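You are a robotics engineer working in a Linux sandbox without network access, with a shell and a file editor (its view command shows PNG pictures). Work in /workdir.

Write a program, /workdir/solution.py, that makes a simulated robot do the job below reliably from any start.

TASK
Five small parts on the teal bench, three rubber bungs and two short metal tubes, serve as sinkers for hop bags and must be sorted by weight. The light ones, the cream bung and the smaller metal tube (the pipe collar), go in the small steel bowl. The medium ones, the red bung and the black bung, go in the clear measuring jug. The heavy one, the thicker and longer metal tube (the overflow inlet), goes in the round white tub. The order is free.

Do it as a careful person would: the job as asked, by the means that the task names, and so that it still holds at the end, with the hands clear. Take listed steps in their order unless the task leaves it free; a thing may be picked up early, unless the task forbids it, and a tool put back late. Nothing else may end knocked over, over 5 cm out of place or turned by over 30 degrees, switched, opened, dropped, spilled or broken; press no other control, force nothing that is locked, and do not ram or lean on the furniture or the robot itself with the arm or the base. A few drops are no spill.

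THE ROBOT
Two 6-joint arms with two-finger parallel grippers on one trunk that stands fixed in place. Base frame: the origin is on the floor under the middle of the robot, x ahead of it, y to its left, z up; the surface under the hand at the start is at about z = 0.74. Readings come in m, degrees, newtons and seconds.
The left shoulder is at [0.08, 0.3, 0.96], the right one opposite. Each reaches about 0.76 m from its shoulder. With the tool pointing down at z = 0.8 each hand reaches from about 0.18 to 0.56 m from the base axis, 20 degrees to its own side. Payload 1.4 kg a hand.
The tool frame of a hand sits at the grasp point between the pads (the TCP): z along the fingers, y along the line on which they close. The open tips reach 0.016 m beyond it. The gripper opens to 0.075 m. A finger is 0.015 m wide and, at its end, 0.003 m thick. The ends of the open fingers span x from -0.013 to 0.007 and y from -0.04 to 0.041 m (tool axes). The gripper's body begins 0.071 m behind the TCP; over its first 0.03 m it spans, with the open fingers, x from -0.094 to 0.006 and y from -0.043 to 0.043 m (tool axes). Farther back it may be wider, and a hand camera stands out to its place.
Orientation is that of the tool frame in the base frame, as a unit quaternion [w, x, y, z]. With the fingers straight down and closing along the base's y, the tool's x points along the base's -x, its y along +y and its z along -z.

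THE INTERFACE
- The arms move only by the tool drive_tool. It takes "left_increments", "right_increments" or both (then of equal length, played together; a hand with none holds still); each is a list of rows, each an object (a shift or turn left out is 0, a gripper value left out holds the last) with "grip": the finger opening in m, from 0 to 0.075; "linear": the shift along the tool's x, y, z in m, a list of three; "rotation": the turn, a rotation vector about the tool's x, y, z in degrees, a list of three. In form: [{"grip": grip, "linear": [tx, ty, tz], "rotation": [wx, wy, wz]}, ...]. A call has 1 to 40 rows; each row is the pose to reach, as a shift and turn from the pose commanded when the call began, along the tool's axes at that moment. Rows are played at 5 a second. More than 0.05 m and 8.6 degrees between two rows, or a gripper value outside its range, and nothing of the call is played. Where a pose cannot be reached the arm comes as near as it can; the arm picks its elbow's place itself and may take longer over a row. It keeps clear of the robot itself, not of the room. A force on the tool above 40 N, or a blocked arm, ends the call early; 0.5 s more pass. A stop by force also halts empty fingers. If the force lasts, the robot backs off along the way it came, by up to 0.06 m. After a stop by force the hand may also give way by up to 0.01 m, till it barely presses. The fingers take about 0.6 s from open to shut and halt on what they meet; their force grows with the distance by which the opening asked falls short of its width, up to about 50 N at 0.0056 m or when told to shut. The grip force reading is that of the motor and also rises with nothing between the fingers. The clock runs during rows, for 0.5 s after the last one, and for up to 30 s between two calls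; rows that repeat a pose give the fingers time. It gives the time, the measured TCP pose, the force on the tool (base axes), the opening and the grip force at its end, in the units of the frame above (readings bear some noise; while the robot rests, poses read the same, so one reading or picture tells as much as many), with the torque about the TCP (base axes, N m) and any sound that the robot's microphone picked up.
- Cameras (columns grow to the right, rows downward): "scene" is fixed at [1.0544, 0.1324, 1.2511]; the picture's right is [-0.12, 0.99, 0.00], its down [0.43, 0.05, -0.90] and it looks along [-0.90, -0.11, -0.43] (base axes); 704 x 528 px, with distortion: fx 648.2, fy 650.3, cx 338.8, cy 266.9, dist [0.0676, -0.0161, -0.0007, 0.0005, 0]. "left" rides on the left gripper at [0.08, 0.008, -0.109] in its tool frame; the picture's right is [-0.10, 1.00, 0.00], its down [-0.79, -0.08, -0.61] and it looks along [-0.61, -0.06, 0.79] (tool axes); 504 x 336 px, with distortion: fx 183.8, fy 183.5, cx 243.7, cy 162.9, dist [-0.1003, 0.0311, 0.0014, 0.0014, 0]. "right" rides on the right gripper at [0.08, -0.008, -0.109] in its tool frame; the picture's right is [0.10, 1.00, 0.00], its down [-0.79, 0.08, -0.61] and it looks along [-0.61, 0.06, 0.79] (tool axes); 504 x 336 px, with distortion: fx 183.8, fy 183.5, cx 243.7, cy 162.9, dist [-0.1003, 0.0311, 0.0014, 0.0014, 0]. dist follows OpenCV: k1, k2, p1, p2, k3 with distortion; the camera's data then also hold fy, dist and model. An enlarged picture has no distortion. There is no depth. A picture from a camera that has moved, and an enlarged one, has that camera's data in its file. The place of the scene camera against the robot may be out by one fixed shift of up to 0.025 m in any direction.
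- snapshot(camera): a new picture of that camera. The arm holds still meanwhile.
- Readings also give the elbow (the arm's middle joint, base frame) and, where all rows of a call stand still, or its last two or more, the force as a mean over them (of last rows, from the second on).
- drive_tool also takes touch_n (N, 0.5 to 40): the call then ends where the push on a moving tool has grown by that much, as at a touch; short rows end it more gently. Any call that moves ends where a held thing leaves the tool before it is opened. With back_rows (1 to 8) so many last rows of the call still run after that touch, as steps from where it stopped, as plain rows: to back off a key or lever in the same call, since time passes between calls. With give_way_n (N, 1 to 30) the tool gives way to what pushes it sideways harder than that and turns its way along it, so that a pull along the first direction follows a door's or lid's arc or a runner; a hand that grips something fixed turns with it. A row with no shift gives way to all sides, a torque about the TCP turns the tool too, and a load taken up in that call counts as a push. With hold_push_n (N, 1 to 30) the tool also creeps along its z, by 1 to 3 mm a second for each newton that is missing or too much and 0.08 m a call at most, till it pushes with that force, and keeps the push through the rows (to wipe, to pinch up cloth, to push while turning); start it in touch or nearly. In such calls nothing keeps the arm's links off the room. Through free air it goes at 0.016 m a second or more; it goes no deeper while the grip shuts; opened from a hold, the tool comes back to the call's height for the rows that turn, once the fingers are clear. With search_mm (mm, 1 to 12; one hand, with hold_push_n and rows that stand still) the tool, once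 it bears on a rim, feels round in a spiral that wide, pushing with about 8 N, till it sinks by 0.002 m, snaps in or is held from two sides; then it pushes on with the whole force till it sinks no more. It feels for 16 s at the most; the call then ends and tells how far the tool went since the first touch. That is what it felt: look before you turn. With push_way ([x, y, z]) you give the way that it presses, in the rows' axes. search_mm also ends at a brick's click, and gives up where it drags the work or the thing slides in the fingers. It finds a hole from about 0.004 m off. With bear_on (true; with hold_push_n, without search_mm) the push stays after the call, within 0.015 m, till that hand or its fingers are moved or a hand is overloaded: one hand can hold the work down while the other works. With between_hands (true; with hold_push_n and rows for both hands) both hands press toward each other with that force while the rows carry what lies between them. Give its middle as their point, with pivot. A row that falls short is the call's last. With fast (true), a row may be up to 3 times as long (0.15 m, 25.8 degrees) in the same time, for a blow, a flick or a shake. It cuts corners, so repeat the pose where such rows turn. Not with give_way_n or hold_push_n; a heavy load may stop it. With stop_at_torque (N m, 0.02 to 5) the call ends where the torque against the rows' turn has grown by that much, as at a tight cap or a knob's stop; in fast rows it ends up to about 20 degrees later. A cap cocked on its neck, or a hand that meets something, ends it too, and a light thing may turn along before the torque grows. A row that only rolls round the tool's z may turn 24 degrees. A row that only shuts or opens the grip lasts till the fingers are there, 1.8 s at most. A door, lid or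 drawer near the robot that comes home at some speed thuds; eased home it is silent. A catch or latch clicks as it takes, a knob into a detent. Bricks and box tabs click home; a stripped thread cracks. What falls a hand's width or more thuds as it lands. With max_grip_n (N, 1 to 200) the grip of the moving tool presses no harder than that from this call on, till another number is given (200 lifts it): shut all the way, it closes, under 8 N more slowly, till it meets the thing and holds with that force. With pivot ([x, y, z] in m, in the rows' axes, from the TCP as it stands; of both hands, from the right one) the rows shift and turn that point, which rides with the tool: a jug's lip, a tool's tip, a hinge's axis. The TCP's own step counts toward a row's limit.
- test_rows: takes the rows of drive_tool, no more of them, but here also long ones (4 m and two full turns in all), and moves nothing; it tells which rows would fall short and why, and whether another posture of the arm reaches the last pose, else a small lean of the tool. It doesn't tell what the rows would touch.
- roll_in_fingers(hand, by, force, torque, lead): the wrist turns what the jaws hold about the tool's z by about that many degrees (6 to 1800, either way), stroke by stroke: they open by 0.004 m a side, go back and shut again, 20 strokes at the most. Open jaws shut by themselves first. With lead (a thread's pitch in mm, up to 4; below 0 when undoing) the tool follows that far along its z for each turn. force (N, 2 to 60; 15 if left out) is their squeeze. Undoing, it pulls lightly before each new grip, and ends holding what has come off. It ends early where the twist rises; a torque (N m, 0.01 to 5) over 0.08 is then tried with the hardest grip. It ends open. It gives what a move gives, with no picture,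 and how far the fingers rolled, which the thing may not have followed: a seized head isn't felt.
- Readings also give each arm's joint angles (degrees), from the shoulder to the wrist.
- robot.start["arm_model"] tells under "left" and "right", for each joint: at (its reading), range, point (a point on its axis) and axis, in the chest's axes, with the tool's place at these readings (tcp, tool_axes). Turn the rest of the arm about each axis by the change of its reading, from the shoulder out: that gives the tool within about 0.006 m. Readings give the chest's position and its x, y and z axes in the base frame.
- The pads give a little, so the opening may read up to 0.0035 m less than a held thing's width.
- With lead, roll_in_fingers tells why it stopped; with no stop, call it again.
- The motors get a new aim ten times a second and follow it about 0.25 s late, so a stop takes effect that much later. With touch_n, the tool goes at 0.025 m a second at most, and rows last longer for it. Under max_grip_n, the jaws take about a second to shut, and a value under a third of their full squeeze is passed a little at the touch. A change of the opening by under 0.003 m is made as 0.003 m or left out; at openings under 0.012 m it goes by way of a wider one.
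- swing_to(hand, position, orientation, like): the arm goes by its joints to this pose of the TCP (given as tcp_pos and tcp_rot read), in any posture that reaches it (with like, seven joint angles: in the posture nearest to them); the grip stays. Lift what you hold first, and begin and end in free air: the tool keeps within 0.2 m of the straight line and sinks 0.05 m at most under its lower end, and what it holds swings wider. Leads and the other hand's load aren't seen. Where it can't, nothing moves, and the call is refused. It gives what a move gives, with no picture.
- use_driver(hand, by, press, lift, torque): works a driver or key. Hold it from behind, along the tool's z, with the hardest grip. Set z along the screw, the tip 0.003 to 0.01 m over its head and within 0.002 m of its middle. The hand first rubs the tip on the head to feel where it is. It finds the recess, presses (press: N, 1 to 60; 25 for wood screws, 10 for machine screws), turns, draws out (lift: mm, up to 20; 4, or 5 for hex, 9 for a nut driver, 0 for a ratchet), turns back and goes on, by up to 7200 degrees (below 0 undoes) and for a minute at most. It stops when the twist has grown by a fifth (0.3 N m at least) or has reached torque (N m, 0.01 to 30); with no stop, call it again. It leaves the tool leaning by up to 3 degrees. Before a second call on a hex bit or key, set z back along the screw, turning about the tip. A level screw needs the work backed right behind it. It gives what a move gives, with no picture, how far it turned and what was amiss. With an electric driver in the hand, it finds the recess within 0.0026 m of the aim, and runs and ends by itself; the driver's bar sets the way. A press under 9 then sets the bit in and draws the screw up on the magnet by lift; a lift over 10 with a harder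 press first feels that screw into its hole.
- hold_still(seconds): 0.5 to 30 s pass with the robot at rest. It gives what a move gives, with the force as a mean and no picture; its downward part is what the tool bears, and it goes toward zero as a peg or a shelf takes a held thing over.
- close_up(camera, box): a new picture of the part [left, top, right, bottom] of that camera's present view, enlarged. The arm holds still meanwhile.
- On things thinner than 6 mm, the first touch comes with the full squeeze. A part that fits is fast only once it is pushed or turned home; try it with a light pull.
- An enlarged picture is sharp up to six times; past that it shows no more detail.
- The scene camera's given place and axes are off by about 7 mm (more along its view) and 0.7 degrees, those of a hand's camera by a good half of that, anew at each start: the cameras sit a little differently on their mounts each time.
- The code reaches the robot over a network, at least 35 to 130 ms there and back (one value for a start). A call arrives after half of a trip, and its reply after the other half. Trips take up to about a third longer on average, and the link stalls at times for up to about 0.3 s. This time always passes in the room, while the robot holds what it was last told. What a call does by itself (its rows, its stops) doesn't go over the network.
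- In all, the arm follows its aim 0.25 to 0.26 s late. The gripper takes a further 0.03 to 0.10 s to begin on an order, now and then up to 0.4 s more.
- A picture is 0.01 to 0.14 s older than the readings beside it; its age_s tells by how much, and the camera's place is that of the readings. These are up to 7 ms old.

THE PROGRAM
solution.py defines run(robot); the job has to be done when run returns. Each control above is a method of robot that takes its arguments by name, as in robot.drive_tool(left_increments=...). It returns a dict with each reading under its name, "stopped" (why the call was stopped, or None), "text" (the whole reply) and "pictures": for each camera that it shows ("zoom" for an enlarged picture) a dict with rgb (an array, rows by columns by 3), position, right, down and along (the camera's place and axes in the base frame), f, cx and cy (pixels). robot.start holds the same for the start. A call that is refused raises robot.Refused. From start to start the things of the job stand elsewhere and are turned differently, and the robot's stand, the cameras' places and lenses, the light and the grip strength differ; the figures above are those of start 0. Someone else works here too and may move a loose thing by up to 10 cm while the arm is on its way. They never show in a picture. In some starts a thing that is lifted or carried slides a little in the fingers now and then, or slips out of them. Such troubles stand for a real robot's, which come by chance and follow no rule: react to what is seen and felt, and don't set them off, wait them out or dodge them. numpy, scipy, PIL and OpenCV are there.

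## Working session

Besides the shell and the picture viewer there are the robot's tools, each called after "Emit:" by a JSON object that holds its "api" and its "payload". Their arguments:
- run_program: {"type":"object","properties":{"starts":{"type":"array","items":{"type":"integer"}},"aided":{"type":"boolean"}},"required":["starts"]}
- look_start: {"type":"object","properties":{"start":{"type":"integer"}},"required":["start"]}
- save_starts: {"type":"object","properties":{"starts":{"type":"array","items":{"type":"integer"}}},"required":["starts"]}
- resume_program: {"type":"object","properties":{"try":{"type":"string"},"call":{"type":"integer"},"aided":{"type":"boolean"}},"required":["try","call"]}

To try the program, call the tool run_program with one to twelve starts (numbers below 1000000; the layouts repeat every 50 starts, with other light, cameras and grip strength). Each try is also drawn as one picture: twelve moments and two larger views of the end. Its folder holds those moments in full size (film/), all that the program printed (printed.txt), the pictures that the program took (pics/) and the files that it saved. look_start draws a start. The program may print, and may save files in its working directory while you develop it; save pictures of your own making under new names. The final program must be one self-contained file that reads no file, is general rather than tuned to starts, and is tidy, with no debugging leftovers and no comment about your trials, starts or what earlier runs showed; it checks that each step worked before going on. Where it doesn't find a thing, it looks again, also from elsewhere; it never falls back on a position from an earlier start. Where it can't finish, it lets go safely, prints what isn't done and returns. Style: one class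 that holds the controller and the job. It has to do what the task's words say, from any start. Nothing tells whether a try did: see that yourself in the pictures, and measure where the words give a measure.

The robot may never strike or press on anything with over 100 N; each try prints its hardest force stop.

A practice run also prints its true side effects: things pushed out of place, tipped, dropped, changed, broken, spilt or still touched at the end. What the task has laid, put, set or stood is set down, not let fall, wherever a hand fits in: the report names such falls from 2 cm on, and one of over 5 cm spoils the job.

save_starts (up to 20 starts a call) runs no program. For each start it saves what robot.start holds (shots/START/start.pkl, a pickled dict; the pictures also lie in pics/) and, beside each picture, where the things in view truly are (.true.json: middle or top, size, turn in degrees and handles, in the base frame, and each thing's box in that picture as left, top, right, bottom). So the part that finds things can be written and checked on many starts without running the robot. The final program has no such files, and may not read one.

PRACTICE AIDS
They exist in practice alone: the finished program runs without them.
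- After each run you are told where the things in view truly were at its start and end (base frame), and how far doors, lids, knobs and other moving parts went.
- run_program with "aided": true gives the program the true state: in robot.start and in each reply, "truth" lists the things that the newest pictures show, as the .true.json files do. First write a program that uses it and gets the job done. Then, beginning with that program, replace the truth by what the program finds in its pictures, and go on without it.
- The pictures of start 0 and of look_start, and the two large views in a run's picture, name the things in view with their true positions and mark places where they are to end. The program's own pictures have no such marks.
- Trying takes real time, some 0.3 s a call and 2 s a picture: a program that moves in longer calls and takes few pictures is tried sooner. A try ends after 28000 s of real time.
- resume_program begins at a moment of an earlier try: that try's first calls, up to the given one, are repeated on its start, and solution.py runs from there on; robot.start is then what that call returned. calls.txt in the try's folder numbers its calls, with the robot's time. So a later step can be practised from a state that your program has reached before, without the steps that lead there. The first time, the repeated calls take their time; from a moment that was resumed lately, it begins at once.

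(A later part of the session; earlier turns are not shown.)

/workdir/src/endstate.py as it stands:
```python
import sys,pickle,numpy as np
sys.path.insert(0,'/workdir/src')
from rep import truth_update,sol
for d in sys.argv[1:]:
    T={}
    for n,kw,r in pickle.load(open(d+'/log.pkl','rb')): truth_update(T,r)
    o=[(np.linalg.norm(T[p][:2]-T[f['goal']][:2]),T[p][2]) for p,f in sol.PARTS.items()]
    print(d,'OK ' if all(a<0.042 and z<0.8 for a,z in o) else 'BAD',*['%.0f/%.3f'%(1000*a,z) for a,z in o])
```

View /tmp/v0.png

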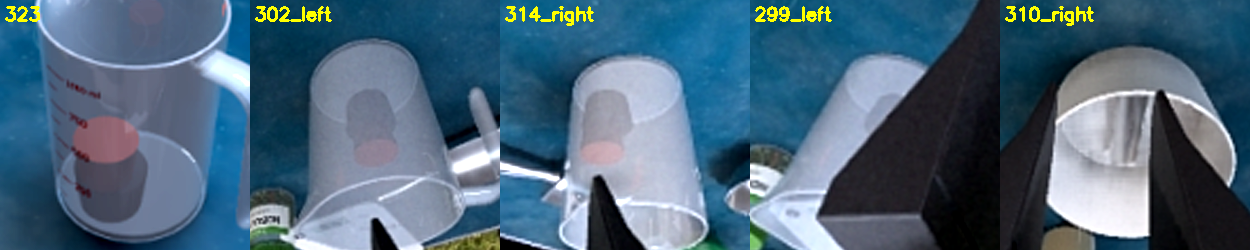

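Emit:
{"api": "run_program", "payload": {"starts": [402,405,406,428,434,438,452,454,461,475,479,483], "aided": true}}

```text
start 402: the program ran to its end; ended at 357 s after 291 calls; force stops 0; side effects: none; picture: runs/036_start402/film.png
truly, at the start (base frame, m): pipe collar middle [0.31, 0.22, 0.749], turned -90.0 degrees; weighing bowl middle [0.441, 0.352, 0.763], turned 132.0 degrees; rubber bung middle [0.385, 0.095, 0.754], turned 164.0 degrees; rubber bung middle [0.395, -0.13, 0.754], turned -79.0 degrees; measuring jug middle [0.474, -0.013, 0.812], turned 179.0 degrees; rubber bung middle [0.295, -0.078, 0.754], turned 74.0 degrees; overflow inlet middle [0.3, -0.19, 0.753], turned -90.0 degrees; grist tub middle [0.447, -0.301, 0.783], turned -4.0 degrees; yeast glass middle [0.595, -0.36, 0.79], turned -90.0 degrees; left bench drawer middle [0.35, 0.21, 0.628], slid to 0.0 (shut 0.0, open 0.34); teaspoon middle [0.47, -0.52, 0.747], turned -85.0 degrees; hop jar middle [0.625, -0.16, 0.786], turned -83.0 degrees; kitchen scale tare button middle [0.714, -0.175, 0.759], slid to -0.0 (shut 0.0, open 0.002); grain scoop middle [0.665, 0.08, 0.761], turned -87.0 degrees; crown cap middle [0.64, -0.55, 0.743], turned -90.0 degrees; grain bowl middle [0.779, 0.351, 0.79], turned -75.0 degrees
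truly, at the end (base frame, m): pipe collar middle [0.436, 0.37, 0.756], turned -74.0 degrees; weighing bowl middle [0.441, 0.352, 0.763], turned 132.0 degrees; rubber bung middle [0.443, 0.337, 0.761], turned -161.0 degrees; measuring jug middle [0.476, -0.012, 0.812], turned 179.0 degrees; overflow inlet middle [0.433, -0.302, 0.757], turned -89.0 degrees; grist tub middle [0.447, -0.301, 0.783], turned -4.0 degrees; teaspoon middle [0.47, -0.52, 0.747], turned -85.0 degrees; yeast glass middle [0.595, -0.36, 0.79], turned -90.0 degrees; lid middle [0.55, -0.69, 0.859], turned -102.0 degrees; left bench drawer middle [0.35, 0.21, 0.628], slid to 0.0 (shut 0.0, open 0.34); malt jar middle [0.55, -0.69, 0.801], turned -102.0 degrees; crown cap middle [0.64, -0.49, 0.743], turned -90.0 degrees; crown cap middle [0.64, -0.55, 0.743], turned -90.0 degrees
truly, parts that move: left bench drawer slides from 0 (shut) to 340 (open) mm: 0 at the start, 0 to 0 on the way, 0 at the end; kitchen scale tare button slides from 0 (shut) to 2 (open) mm: -0 at the start, -0 to -0 on the way, -0 at the end; capper bell slides from 0 (shut) to 32 (open) mm: 0 at the start, 0 to 0 on the way, 0 at the end
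calls 292 clock 356.9 cpu 70

start 405: the program ran to its end; ended at 328 s after 277 calls; force stops 0; side effects: none; picture: runs/036_start405/film.png
truly, at the start (base frame, m): pipe collar middle [0.41, 0.17, 0.749], turned -90.0 degrees; weighing bowl middle [0.587, 0.228, 0.763], turned 162.0 degrees; rubber bung middle [0.409, 0.043, 0.754], turned 159.0 degrees; rubber bung middle [0.318, -0.156, 0.754], turned 177.0 degrees; measuring jug middle [0.583, -0.077, 0.812], turned 8.0 degrees; rubber bung middle [0.434, -0.122, 0.754], turned 48.0 degrees; overflow inlet middle [0.4, -0.24, 0.753], turned -90.0 degrees; grist tub middle [0.546, -0.284, 0.783], turned 104.0 degrees; yeast glass middle [0.695, -0.41, 0.79], turned -90.0 degrees; lid middle [0.725, -0.21, 0.829], turned -83.0 degrees; hop jar middle [0.725, -0.21, 0.786], turned -83.0 degrees; teaspoon middle [0.57, -0.57, 0.747], turned -85.0 degrees
truly, at the end (base frame, m): pipe collar middle [0.586, 0.249, 0.756], turned -85.0 degrees; weighing bowl middle [0.587, 0.228, 0.763], turned 162.0 degrees; rubber bung middle [0.584, 0.212, 0.761], turned 174.0 degrees; measuring jug middle [0.585, -0.077, 0.812], turned 8.0 degrees; overflow inlet middle [0.546, -0.287, 0.757], turned -90.0 degrees; grist tub middle [0.546, -0.284, 0.783], turned 104.0 degrees; middle bench drawer middle [0.45, -0.29, 0.628], slid to 0.0 (shut 0.0, open 0.34); teaspoon middle [0.57, -0.57, 0.747], turned -85.0 degrees; yeast glass middle [0.695, -0.41, 0.79], turned -90.0 degrees; left bench drawer middle [0.45, 0.16, 0.628], slid to 0.0 (shut 0.0, open 0.34)
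truly, parts that move: middle bench drawer slides from 0 (shut) to 340 (open) mm: 0 at the start, 0 to 0 on the way, 0 at the end; left bench drawer slides from 0 (shut) to 340 (open) mm: 0 at the start, 0 to 0 on the way, 0 at the end; kitchen scale tare button slides from 0 (shut) to 2 (open) mm: -0 at the start, -0 to -0 on the way, -0 at the end
calls 278 clock 327.6 cpu 68

start 406: the program ran to its end; ended at 340 s after 281 calls; force stops 0; side effects: none; picture: runs/036_start406/film.png
truly, at the start (base frame, m): pipe collar middle [0.31, 0.27, 0.749], turned -90.0 degrees; weighing bowl middle [0.408, 0.407, 0.763], turned -96.0 degrees; rubber bung middle [0.274, 0.115, 0.754], turned -37.0 degrees; rubber bung middle [0.19, -0.084, 0.754], turned 100.0 degrees; measuring jug middle [0.488, 0.082, 0.812], turned -18.0 degrees; rubber bung middle [0.307, -0.049, 0.754], turned 54.0 degrees; overflow inlet middle [0.3, -0.14, 0.753], turned -90.0 degrees; grist tub middle [0.471, -0.114, 0.783], turned 17.0 degrees; yeast glass middle [0.595, -0.31, 0.79], turned -90.0 degrees; teaspoon middle [0.47, -0.47, 0.747], turned -85.0 degrees; lid middle [0.625, -0.11, 0.829], turned -83.0 degrees; hop jar middle [0.625, -0.11, 0.786], turned -83.0 degrees; grain scoop middle [0.665, 0.13, 0.761], turned -87.0 degrees; lid middle [0.55, -0.64, 0.859], turned -102.0 degrees; kitchen scale tare button middle [0.714, -0.125, 0.759], slid to -0.0 (shut 0.0, open 0.002); malt jar middle [0.55, -0.64, 0.801], turned -102.0 degrees
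truly, at the end (base frame, m): pipe collar middle [0.413, 0.387, 0.756], turned -76.0 degrees; weighing bowl middle [0.408, 0.407, 0.763], turned -96.0 degrees; rubber bung middle [0.403, 0.422, 0.761], turned 24.0 degrees; measuring jug middle [0.489, 0.081, 0.812], turned -18.0 degrees; overflow inlet middle [0.458, -0.124, 0.757], turned -61.0 degrees; grist tub middle [0.471, -0.114, 0.783], turned 17.0 degrees; teaspoon middle [0.47, -0.47, 0.747], turned -85.0 degrees; lid middle [0.55, -0.64, 0.859], turned -102.0 degrees; yeast glass middle [0.595, -0.31, 0.79], turned -90.0 degrees; malt jar middle [0.55, -0.64, 0.801], turned -102.0 degrees; crown cap middle [0.64, -0.44, 0.743], turned -90.0 degrees; crown cap middle [0.64, -0.5, 0.743], turned -90.0 degrees
truly, parts that move: kitchen scale tare button slides from 0 (shut) to 2 (open) mm: -0 at the start, -0 to -0 on the way, -0 at the end; capper bell slides from 0 (shut) to 32 (open) mm: 0 at the start, 0 to 0 on the way, 0 at the end
calls 282 clock 339.7 cpu 67

start 428: the program ran to its end; ended at 345 s after 283 calls; force stops 0; side effects: none; picture: runs/036_start428/film.png
truly, at the start (base frame, m): pipe collar middle [0.36, 0.22, 0.749], turned -90.0 degrees; weighing bowl middle [0.554, 0.303, 0.763], turned -141.0 degrees; rubber bung middle [0.253, 0.067, 0.754], turned -74.0 degrees; rubber bung middle [0.274, -0.147, 0.754], turned -174.0 degrees; measuring jug middle [0.537, 0.021, 0.812], turned -59.0 degrees; rubber bung middle [0.342, -0.042, 0.754], turned -122.0 degrees; overflow inlet middle [0.35, -0.19, 0.753], turned -90.0 degrees; grist tub middle [0.45, -0.318, 0.783], turned 102.0 degrees; yeast glass middle [0.645, -0.36, 0.79], turned -90.0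 degrees; teaspoon middle [0.52, -0.52, 0.747], turned -85.0 degrees; lid middle [0.675, -0.16, 0.829], turned -83.0 degrees; hop jar middle [0.675, -0.16, 0.786], turned -83.0 degrees; grain scoop middle [0.715, 0.08, 0.761], turned -87.0 degrees; kitchen scale tare button middle [0.764, -0.175, 0.759], slid to -0.0 (shut 0.0, open 0.002); crown cap middle [0.69, -0.55, 0.743], turned -90.0 degrees; lid middle [0.6, -0.69, 0.859], turned -102.0 degrees
truly, at the end (base frame, m): pipe collar middle [0.556, 0.325, 0.756], turned -94.0 degrees; weighing bowl middle [0.554, 0.303, 0.763], turned -141.0 degrees; rubber bung middle [0.556, 0.288, 0.761], turned -14.0 degrees; measuring jug middle [0.541, 0.019, 0.812], turned -59.0 degrees; overflow inlet middle [0.452, -0.32, 0.757], turned -90.0 degrees; grist tub middle [0.45, -0.318, 0.783], turned 102.0 degrees; teaspoon middle [0.52, -0.52, 0.747], turned -85.0 degrees; middle bench drawer middle [0.4, -0.24, 0.628], slid to 0.0 (shut 0.0, open 0.34); yeast glass middle [0.645, -0.36, 0.79], turned -90.0 degrees; lid middle [0.6, -0.69, 0.859], turned -102.0 degrees; malt jar middle [0.6, -0.69, 0.801], turned -102.0 degrees
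truly, parts that move: kitchen scale tare button slides from 0 (shut) to 2 (open) mm: -0 at the start, -0 to -0 on the way, -0 at the end; middle bench drawer slides from 0 (shut) to 340 (open) mm: 0 at the start, 0 to 0 on the way, 0 at the end; left bench drawer slides from 0 (shut) to 340 (open) mm: 0 at the start, 0 to 0 on the way, 0 at the end
calls 284 clock 344.7 cpu 69

start 434: the program ran to its end; ended at 330 s after 286 calls; force stops 0; side effects: none; picture: runs/036_start434/film.png
truly, at the start (base frame, m): pipe collar middle [0.41, 0.22, 0.749], turned -90.0 degrees; weighing bowl middle [0.546, 0.221, 0.763], turned -18.0 degrees; rubber bung middle [0.351, 0.096, 0.754], turned -95.0 degrees; rubber bung middle [0.336, -0.098, 0.754], turned -18.0 degrees; measuring jug middle [0.581, 0.012, 0.812], turned -3.0 degrees; rubber bung middle [0.311, -0.018, 0.754], turned -71.0 degrees; overflow inlet middle [0.4, -0.19, 0.753], turned -90.0 degrees; grist tub middle [0.547, -0.194, 0.783], turned -5.0 degrees; yeast glass middle [0.695, -0.36, 0.79], turned -90.0 degrees; teaspoon middle [0.57, -0.52, 0.747], turned -85.0 degrees; lid middle [0.725, -0.16, 0.829], turned -83.0 degrees; hop jar middle [0.725, -0.16, 0.786], turned -83.0 degrees; crown cap middle [0.74, -0.55, 0.743], turned -90.0 degrees; grain scoop middle [0.765, 0.08, 0.761], turned -87.0 degrees
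truly, at the end (base frame, m): pipe collar middle [0.552, 0.242, 0.756], turned -108.0 degrees; weighing bowl middle [0.546, 0.221, 0.763], turned -18.0 degrees; rubber bung middle [0.542, 0.205, 0.761], turned -80.0 degrees; measuring jug middle [0.583, 0.01, 0.812], turned -3.0 degrees; overflow inlet middle [0.548, -0.197, 0.757], turned -75.0 degrees; grist tub middle [0.547, -0.194, 0.783], turned -5.0 degrees; teaspoon middle [0.57, -0.52, 0.747], turned -85.0 degrees; middle bench drawer middle [0.45, -0.24, 0.628], slid to 0.0 (shut 0.0, open 0.34); left bench drawer middle [0.45, 0.21, 0.628], slid to 0.0 (shut 0.0, open 0.34); yeast glass middle [0.695, -0.36, 0.79], turned -90.0 degrees
truly, parts that move: middle bench drawer slides from 0 (shut) to 340 (open) mm: 0 at the start, 0 to 0 on the way, 0 at the end; left bench drawer slides from 0 (shut) to 340 (open) mm: 0 at the start, 0 to 0 on the way, 0 at the end; kitchen scale tare button slides from 0 (shut) to 2 (open) mm: -0 at the start, -0 to -0 on the way, -0 at the end
calls 287 clock 330.2 cpu 68

start 438: the program ran to its end; ended at 349 s after 293 calls; force stops 0; side effects: none; picture: runs/036_start438/film.png
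truly, at the start (base frame, m): pipe collar middle [0.36, 0.17, 0.749], turned -90.0 degrees; weighing bowl middle [0.502, 0.157, 0.763], turned 7.0 degrees; rubber bung middle [0.319, 0.031, 0.754], turned -15.0 degrees; rubber bung middle [0.374, -0.1, 0.754], turned -176.0 degrees; measuring jug middle [0.566, -0.024, 0.812], turned -102.0 degrees; rubber bung middle [0.3, -0.042, 0.754], turned 87.0 degrees; overflow inlet middle [0.35, -0.24, 0.753], turned -90.0 degrees; grist tub middle [0.504, -0.254, 0.783], turned -16.0 degrees; yeast glass middle [0.645, -0.41, 0.79], turned -90.0 degrees; lid middle [0.675, -0.21, 0.829], turned -83.0 degrees; hop jar middle [0.675, -0.21, 0.786], turned -83.0 degrees; teaspoon middle [0.52, -0.57, 0.747], turned -85.0 degrees; grain scoop middle [0.715, 0.03, 0.761], turned -87.0 degrees; crown cap middle [0.69, -0.6, 0.743], turned -90.0 degrees; grain bowl middle [0.829, 0.301, 0.79], turned -75.0 degrees
truly, at the end (base frame, m): pipe collar middle [0.49, 0.139, 0.756], turned -123.0 degrees; weighing bowl middle [0.502, 0.157, 0.763], turned 7.0 degrees; rubber bung middle [0.506, 0.172, 0.761], turned 62.0 degrees; measuring jug middle [0.57, -0.023, 0.812], turned -103.0 degrees; grist tub middle [0.504, -0.254, 0.783], turned -16.0 degrees; teaspoon middle [0.52, -0.57, 0.747], turned -85.0 degrees; yeast glass middle [0.645, -0.41, 0.79], turned -90.0 degrees
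truly, parts that move: kitchen scale tare button slides from 0 (shut) to 2 (open) mm: -0 at the start, -0 to -0 on the way, -0 at the end
calls 294 clock 349.1 cpu 71

start 452: the program ran to its end; ended at 337 s after 279 calls; force stops 0; side effects: none; picture: runs/036_start452/film.png
truly, at the start (base frame, m): pipe collar middle [0.31, 0.22, 0.749], turned -90.0 degrees; weighing bowl middle [0.441, 0.352, 0.763], turned 132.0 degrees; rubber bung middle [0.385, 0.095, 0.754], turned 164.0 degrees; rubber bung middle [0.395, -0.13, 0.754], turned -79.0 degrees; measuring jug middle [0.474, -0.013, 0.812], turned 179.0 degrees; rubber bung middle [0.295, -0.078, 0.754], turned 74.0 degrees; overflow inlet middle [0.3, -0.19, 0.753], turned -90.0 degrees; grist tub middle [0.447, -0.301, 0.783], turned -4.0 degrees; yeast glass middle [0.595, -0.36, 0.79], turned -90.0 degrees; lid middle [0.625, -0.16, 0.829], turned -83.0 degrees; hop jar middle [0.625, -0.16, 0.786], turned -83.0 degrees; teaspoon middle [0.47, -0.52, 0.747], turned -85.0 degrees; crown cap middle [0.64, -0.49, 0.743], turned -90.0 degrees; kitchen scale tare button middle [0.714, -0.175, 0.759], slid to -0.0 (shut 0.0, open 0.002); grain scoop middle [0.665, 0.08, 0.761], turned -87.0 degrees; crown cap middle [0.64, -0.55, 0.743], turned -90.0 degrees
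truly, at the end (base frame, m): pipe collar middle [0.437, 0.367, 0.756], turned -77.0 degrees; weighing bowl middle [0.441, 0.352, 0.763], turned 132.0 degrees; rubber bung middle [0.443, 0.337, 0.761], turned -166.0 degrees; measuring jug middle [0.477, -0.011, 0.812], turned 179.0 degrees; overflow inlet middle [0.437, -0.303, 0.757], turned -90.0 degrees; grist tub middle [0.447, -0.301, 0.783], turned -4.0 degrees; teaspoon middle [0.47, -0.52, 0.747], turned -85.0 degrees; yeast glass middle [0.595, -0.36, 0.79], turned -90.0 degrees; lid middle [0.55, -0.69, 0.859], turned -102.0 degrees; malt jar middle [0.55, -0.69, 0.801], turned -102.0 degrees; crown cap middle [0.64, -0.49, 0.743], turned -90.0 degrees; crown cap middle [0.64, -0.55, 0.743], turned -90.0 degrees; lid middle [0.625, -0.16, 0.829], turned -83.0 degrees
truly, parts that move: kitchen scale tare button slides from 0 (shut) to 2 (open) mm: -0 at the start, -0 to -0 on the way, -0 at the end
calls 280 clock 336.9 cpu 68

start 454: the program ran to its end; ended at 343 s after 301 calls; force stops 0; side effects: none; picture: runs/036_start454/film.png
truly, at the start (base frame, m): pipe collar middle [0.36, 0.22, 0.749], turned -90.0 degrees; weighing bowl middle [0.438, 0.339, 0.763], turned 39.0 degrees; rubber bung middle [0.429, 0.101, 0.754], turned 155.0 degrees; rubber bung middle [0.24, -0.131, 0.754], turned -109.0 degrees; measuring jug middle [0.565, 0.057, 0.812], turned -101.0 degrees; rubber bung middle [0.244, -0.001, 0.754], turned 13.0 degrees; overflow inlet middle [0.35, -0.19, 0.753], turned -90.0 degrees; grist tub middle [0.473, -0.309, 0.783], turned 93.0 degrees; yeast glass middle [0.645, -0.36, 0.79], turned -90.0 degrees; teaspoon middle [0.52, -0.52, 0.747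], turned -85.0 degrees; lid middle [0.675, -0.16, 0.829], turned -83.0 degrees; hop jar middle [0.675, -0.16, 0.786], turned -83.0 degrees; grain scoop middle [0.715, 0.08, 0.761], turned -87.0 degrees; crown cap middle [0.69, -0.55, 0.743], turned -90.0 degrees; lid middle [0.6, -0.69, 0.859], turned -102.0 degrees; grain bowl middle [0.829, 0.351, 0.79], turned -75.0 degrees
truly, at the end (base frame, m): pipe collar middle [0.437, 0.356, 0.756], turned -93.0 degrees; weighing bowl middle [0.438, 0.339, 0.763], turned 39.0 degrees; rubber bung middle [0.438, 0.323, 0.761], turned -175.0 degrees; measuring jug middle [0.566, 0.056, 0.812], turned -101.0 degrees; grist tub middle [0.473, -0.309, 0.783], turned 93.0 degrees; teaspoon middle [0.52, -0.52, 0.747], turned -85.0 degrees; yeast glass middle [0.645, -0.36, 0.79], turned -90.0 degrees; lid middle [0.6, -0.69, 0.859], turned -102.0 degrees; malt jar middle [0.6, -0.69, 0.801], turned -102.0 degrees
truly, parts that move: kitchen scale tare button slides from 0 (shut) to 2 (open) mm: -0 at the start, -0 to -0 on the way, -0 at the end; left bench drawer slides from 0 (shut) to 340 (open) mm: 0 at the start, 0 to 0 on the way, 0 at the end; middle bench drawer slides from 0 (shut) to 340 (open) mm: 0 at the start, 0 to 0 on the way, 0 at the end
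calls 302 clock 343.0 cpu 73

start 461: the program ran to its end; ended at 331 s after 278 calls; force stops 0; side effects: none; picture: runs/036_start461/film.png
truly, at the start (base frame, m): pipe collar middle [0.31, 0.27, 0.749], turned -90.0 degrees; weighing bowl middle [0.462, 0.295, 0.763], turned 86.0 degrees; rubber bung middle [0.197, 0.155, 0.754], turned -176.0 degrees; rubber bung middle [0.221, -0.074, 0.754], turned 116.0 degrees; measuring jug middle [0.411, 0.107, 0.812], turned 56.0 degrees; rubber bung middle [0.254, 0.014, 0.754], turned -171.0 degrees; overflow inlet middle [0.3, -0.14, 0.753], turned -90.0 degrees; grist tub middle [0.488, -0.133, 0.783], turned 93.0 degrees; yeast glass middle [0.595, -0.31, 0.79], turned -90.0 degrees; teaspoon middle [0.47, -0.47, 0.747], turned -85.0 degrees; lid middle [0.625, -0.11, 0.829], turned -83.0 degrees; hop jar middle [0.625, -0.11, 0.786], turned -83.0 degrees; grain scoop middle [0.665, 0.13, 0.761], turned -87.0 degrees; lid middle [0.55, -0.64, 0.859], turned -102.0 degrees; kitchen scale tare button middle [0.714, -0.125, 0.759], slid to -0.0 (shut 0.0, open 0.002); malt jar middle [0.55, -0.64, 0.801], turned -102.0 degrees
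truly, at the end (base frame, m): pipe collar middle [0.462, 0.315, 0.756], turned -92.0 degrees; weighing bowl middle [0.462, 0.295, 0.763], turned 86.0 degrees; rubber bung middle [0.463, 0.279, 0.761], turned 170.0 degrees; measuring jug middle [0.412, 0.107, 0.812], turned 56.0 degrees; overflow inlet middle [0.491, -0.134, 0.757], turned -75.0 degrees; grist tub middle [0.488, -0.133, 0.783], turned 93.0 degrees; teaspoon middle [0.47, -0.47, 0.747], turned -85.0 degrees; lid middle [0.55, -0.64, 0.859], turned -102.0 degrees; yeast glass middle [0.595, -0.31, 0.79], turned -90.0 degrees; malt jar middle [0.55, -0.64, 0.801], turned -102.0 degrees; crown cap middle [0.64, -0.44, 0.743], turned -90.0 degrees; crown cap middle [0.64, -0.5, 0.743], turned -90.0 degrees
truly, parts that move: kitchen scale tare button slides from 0 (shut) to 2 (open) mm: -0 at the start, -0 to -0 on the way, -0 at the end; dial turns from 0 (shut) to 355 (open) degrees: 0 at the start, 0 to 0 on the way, 0 at the end
calls 279 clock 330.6 cpu 68

start 475: the program ran to its end; ended at 345 s after 281 calls; force stops 0; side effects: none; picture: runs/036_start475/film.png
truly, at the start (base frame, m): pipe collar middle [0.31, 0.22, 0.749], turned -90.0 degrees; weighing bowl middle [0.474, 0.161, 0.763], turned 92.0 degrees; rubber bung middle [0.3, 0.145, 0.754], turned -96.0 degrees; rubber bung middle [0.254, -0.053, 0.754], turned 145.0 degrees; measuring jug middle [0.496, 0.004, 0.812], turned -7.0 degrees; rubber bung middle [0.252, 0.048, 0.754], turned 77.0 degrees; overflow inlet middle [0.3, -0.19, 0.753], turned -90.0 degrees; grist tub middle [0.476, -0.185, 0.783], turned 16.0 degrees; yeast glass middle [0.595, -0.36, 0.79], turned -90.0 degrees; lid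 middle [0.625, -0.16, 0.829], turned -83.0 degrees; hop jar middle [0.625, -0.16, 0.786], turned -83.0 degrees; teaspoon middle [0.47, -0.52, 0.747], turned -85.0 degrees; crown cap middle [0.64, -0.49, 0.743], turned -90.0 degrees; kitchen scale tare button middle [0.714, -0.175, 0.759], slid to -0.0 (shut 0.0, open 0.002); grain scoop middle [0.665, 0.08, 0.761], turned -87.0 degrees; crown cap middle [0.64, -0.55, 0.743], turned -90.0 degrees
truly, at the end (base frame, m): pipe collar middle [0.478, 0.178, 0.756], turned -103.0 degrees; weighing bowl middle [0.474, 0.161, 0.763], turned 91.0 degrees; rubber bung middle [0.468, 0.146, 0.761], turned -81.0 degrees; measuring jug middle [0.501, 0.006, 0.812], turned -7.0 degrees; overflow inlet middle [0.461, -0.191, 0.757], turned -75.0 degrees; grist tub middle [0.476, -0.185, 0.783], turned 16.0 degrees; teaspoon middle [0.47, -0.52, 0.747], turned -85.0 degrees; yeast glass middle [0.595, -0.36, 0.79], turned -90.0 degrees; lid middle [0.55, -0.69, 0.859], turned -102.0 degrees; malt jar middle [0.55, -0.69, 0.801], turned -102.0 degrees; crown cap middle [0.64, -0.49, 0.743], turned -90.0 degrees; crown cap middle [0.64, -0.55, 0.743], turned -90.0 degrees; lid middle [0.625, -0.16, 0.829], turned -83.0 degrees
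truly, parts that move: kitchen scale tare button slides from 0 (shut) to 2 (open) mm: -0 at the start, -0 to -0 on the way, -0 at the end; capper bell slides from 0 (shut) to 32 (open) mm: 0 at the start, 0 to 0 on the way, 0 at the end
calls 282 clock 344.8 cpu 69

start 479: the program ran to its end; ended at 333 s after 280 calls; force stops 0; side effects: none; picture: runs/036_start479/film.png
truly, at the start (base frame, m): pipe collar middle [0.41, 0.22, 0.749], turned -90.0 degrees; weighing bowl middle [0.617, 0.208, 0.763], turned 7.0 degrees; rubber bung middle [0.441, 0.128, 0.754], turned 77.0 degrees; rubber bung middle [0.328, -0.114, 0.754], turned -81.0 degrees; measuring jug middle [0.586, 0.026, 0.812], turned -38.0 degrees; rubber bung middle [0.41, -0.073, 0.754], turned 149.0 degrees; overflow inlet middle [0.4, -0.19, 0.753], turned -90.0 degrees; grist tub middle [0.541, -0.307, 0.783], turned 79.0 degrees; middle bench drawer middle [0.45, -0.24, 0.628], slid to 0.0 (shut 0.0, open 0.34); left bench drawer middle [0.45, 0.21, 0.628], slid to 0.0 (shut 0.0, open 0.34); yeast glass middle [0.695, -0.36, 0.79], turned -90.0 degrees; teaspoon middle [0.57, -0.52, 0.747], turned -85.0 degrees; lid middle [0.725, -0.16, 0.829], turned -83.0 degrees; hop jar middle [0.725, -0.16, 0.786], turned -83.0 degrees; grain scoop middle [0.765, 0.08, 0.761], turned -87.0 degrees
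truly, at the end (base frame, m): pipe collar middle [0.62, 0.226, 0.756], turned -105.0 degrees; weighing bowl middle [0.617, 0.208, 0.763], turned 7.0 degrees; rubber bung middle [0.613, 0.192, 0.761], turned 92.0 degrees; measuring jug middle [0.591, 0.023, 0.812], turned -38.0 degrees; overflow inlet middle [0.543, -0.308, 0.757], turned -90.0 degrees; grist tub middle [0.541, -0.307, 0.783], turned 79.0 degrees; teaspoon middle [0.57, -0.52, 0.747], turned -85.0 degrees; middle bench drawer middle [0.45, -0.24, 0.628], slid to 0.0 (shut 0.0, open 0.34); left bench drawer middle [0.45, 0.21, 0.628], slid to 0.0 (shut 0.0, open 0.34)
truly, parts that move: middle bench drawer slides from 0 (shut) to 340 (open) mm: 0 at the start, 0 to 0 on the way, 0 at the end; left bench drawer slides from 0 (shut) to 340 (open) mm: 0 at the start, 0 to 0 on the way, 0 at the end; kitchen scale tare button slides from 0 (shut) to 2 (open) mm: -0 at the start, -0 to -0 on the way, -0 at the end
calls 281 clock 333.0 cpu 67

start 483: the program ran to its end; ended at 355 s after 283 calls; force stops 0; side effects: none; picture: runs/036_start483/film.png
truly, at the start (base frame, m): pipe collar middle [0.36, 0.17, 0.749], turned -90.0 degrees; weighing bowl middle [0.544, 0.141, 0.763], turned 35.0 degrees; rubber bung middle [0.397, 0.096, 0.754], turned 8.0 degrees; rubber bung middle [0.348, -0.164, 0.754], turned -96.0 degrees; measuring jug middle [0.526, -0.047, 0.812], turned 2.0 degrees; rubber bung middle [0.262, 0.001, 0.754], turned 150.0 degrees; overflow inlet middle [0.35, -0.24, 0.753], turned -90.0 degrees; grist tub middle [0.529, -0.235, 0.783], turned -96.0 degrees; yeast glass middle [0.645, -0.41, 0.79], turned -90.0 degrees; lid middle [0.675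, -0.21, 0.829], turned -83.0 degrees; hop jar middle [0.675, -0.21, 0.786], turned -83.0 degrees; teaspoon middle [0.52, -0.57, 0.747], turned -85.0 degrees; grain scoop middle [0.715, 0.03, 0.761], turned -87.0 degrees; grain bowl middle [0.829, 0.301, 0.79], turned -75.0 degrees
truly, at the end (base frame, m): pipe collar middle [0.538, 0.121, 0.756], turned -109.0 degrees; weighing bowl middle [0.544, 0.141, 0.763], turned 35.0 degrees; rubber bung middle [0.547, 0.156, 0.761], turned 23.0 degrees; measuring jug middle [0.531, -0.045, 0.812], turned 1.0 degrees; grist tub middle [0.529, -0.235, 0.783], turned -96.0 degrees; teaspoon middle [0.52, -0.57, 0.747], turned -85.0 degrees; yeast glass middle [0.645, -0.41, 0.79], turned -90.0 degrees
truly, parts that move: kitchen scale tare button slides from 0 (shut) to 2 (open) mm: -0 at the start, -0 to -0 on the way, -0 at the end; middle bench drawer slides from 0 (shut) to 340 (open) mm: 0 at the start, 0 to 0 on the way, 0 at the end; left bench drawer slides from 0 (shut) to 340 (open) mm: 0 at the start, 0 to 0 on the way, 0 at the end
calls 284 clock 355.4 cpu 72
```

```bash
cd /workdir && ls && ls runs | tail -20 && export OMP_NUM_THREADS=1 OPENBLAS_NUM_THREADS=1 && python src/endstate.py runs/036_* && cat src/build.sh
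```

```text
dev
pics
runs
shots
solution.py
src
start0
030_start82
030_start89
035_start270
035_start458
035_start477
035_start481
035_start488
035_start489
036_start402
036_start405
036_start406
036_start428
036_start434
036_start438
036_start452
036_start454
036_start461
036_start475
036_start479
036_start483
runs/036_start402 OK  15/0.761 19/0.756 14/0.757 17/0.758 18/0.786
runs/036_start405 OK  16/0.761 21/0.756 3/0.757 15/0.758 26/0.786
runs/036_start406 OK  16/0.761 21/0.756 16/0.757 5/0.758 24/0.792
runs/036_start428 OK  15/0.761 22/0.756 3/0.757 16/0.758 17/0.786
runs/036_start434 OK  16/0.761 22/0.756 3/0.757 9/0.758 22/0.786
runs/036_start438 OK  16/0.761 22/0.756 2/0.757 27/0.758 31/0.791
runs/036_start452 OK  15/0.761 16/0.756 10/0.757 23/0.758 31/0.786
runs/036_start454 OK  16/0.761 17/0.756 3/0.757 22/0.758 30/0.787
runs/036_start461 OK  16/0.761 20/0.756 3/0.757 2/0.758 31/0.789
runs/036_start475 OK  16/0.761 17/0.756 16/0.757 18/0.758 30/0.788
runs/036_start479 OK  16/0.761 18/0.756 2/0.757 17/0.758 7/0.786
runs/036_start483 OK  15/0.761 21/0.756 1/0.757 6/0.758 23/0.786
#!/bin/bash
# usage: build.sh final | build.sh MODE
cd /workdir/src
cat a_head.py b_class.py > sol.py
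if [ "$1" = final ]; then cp sol.py ../solution.py; else (cat sol.py; echo "_MODE = '$1'; _DROP = ${2:-0}; _SHIFT = ${3:-0}; _PAST = ${4:-None}"; cat harness.py) > ../solution.py; fi
python -c "import ast;ast.parse(open('/workdir/solution.py').read())"
```

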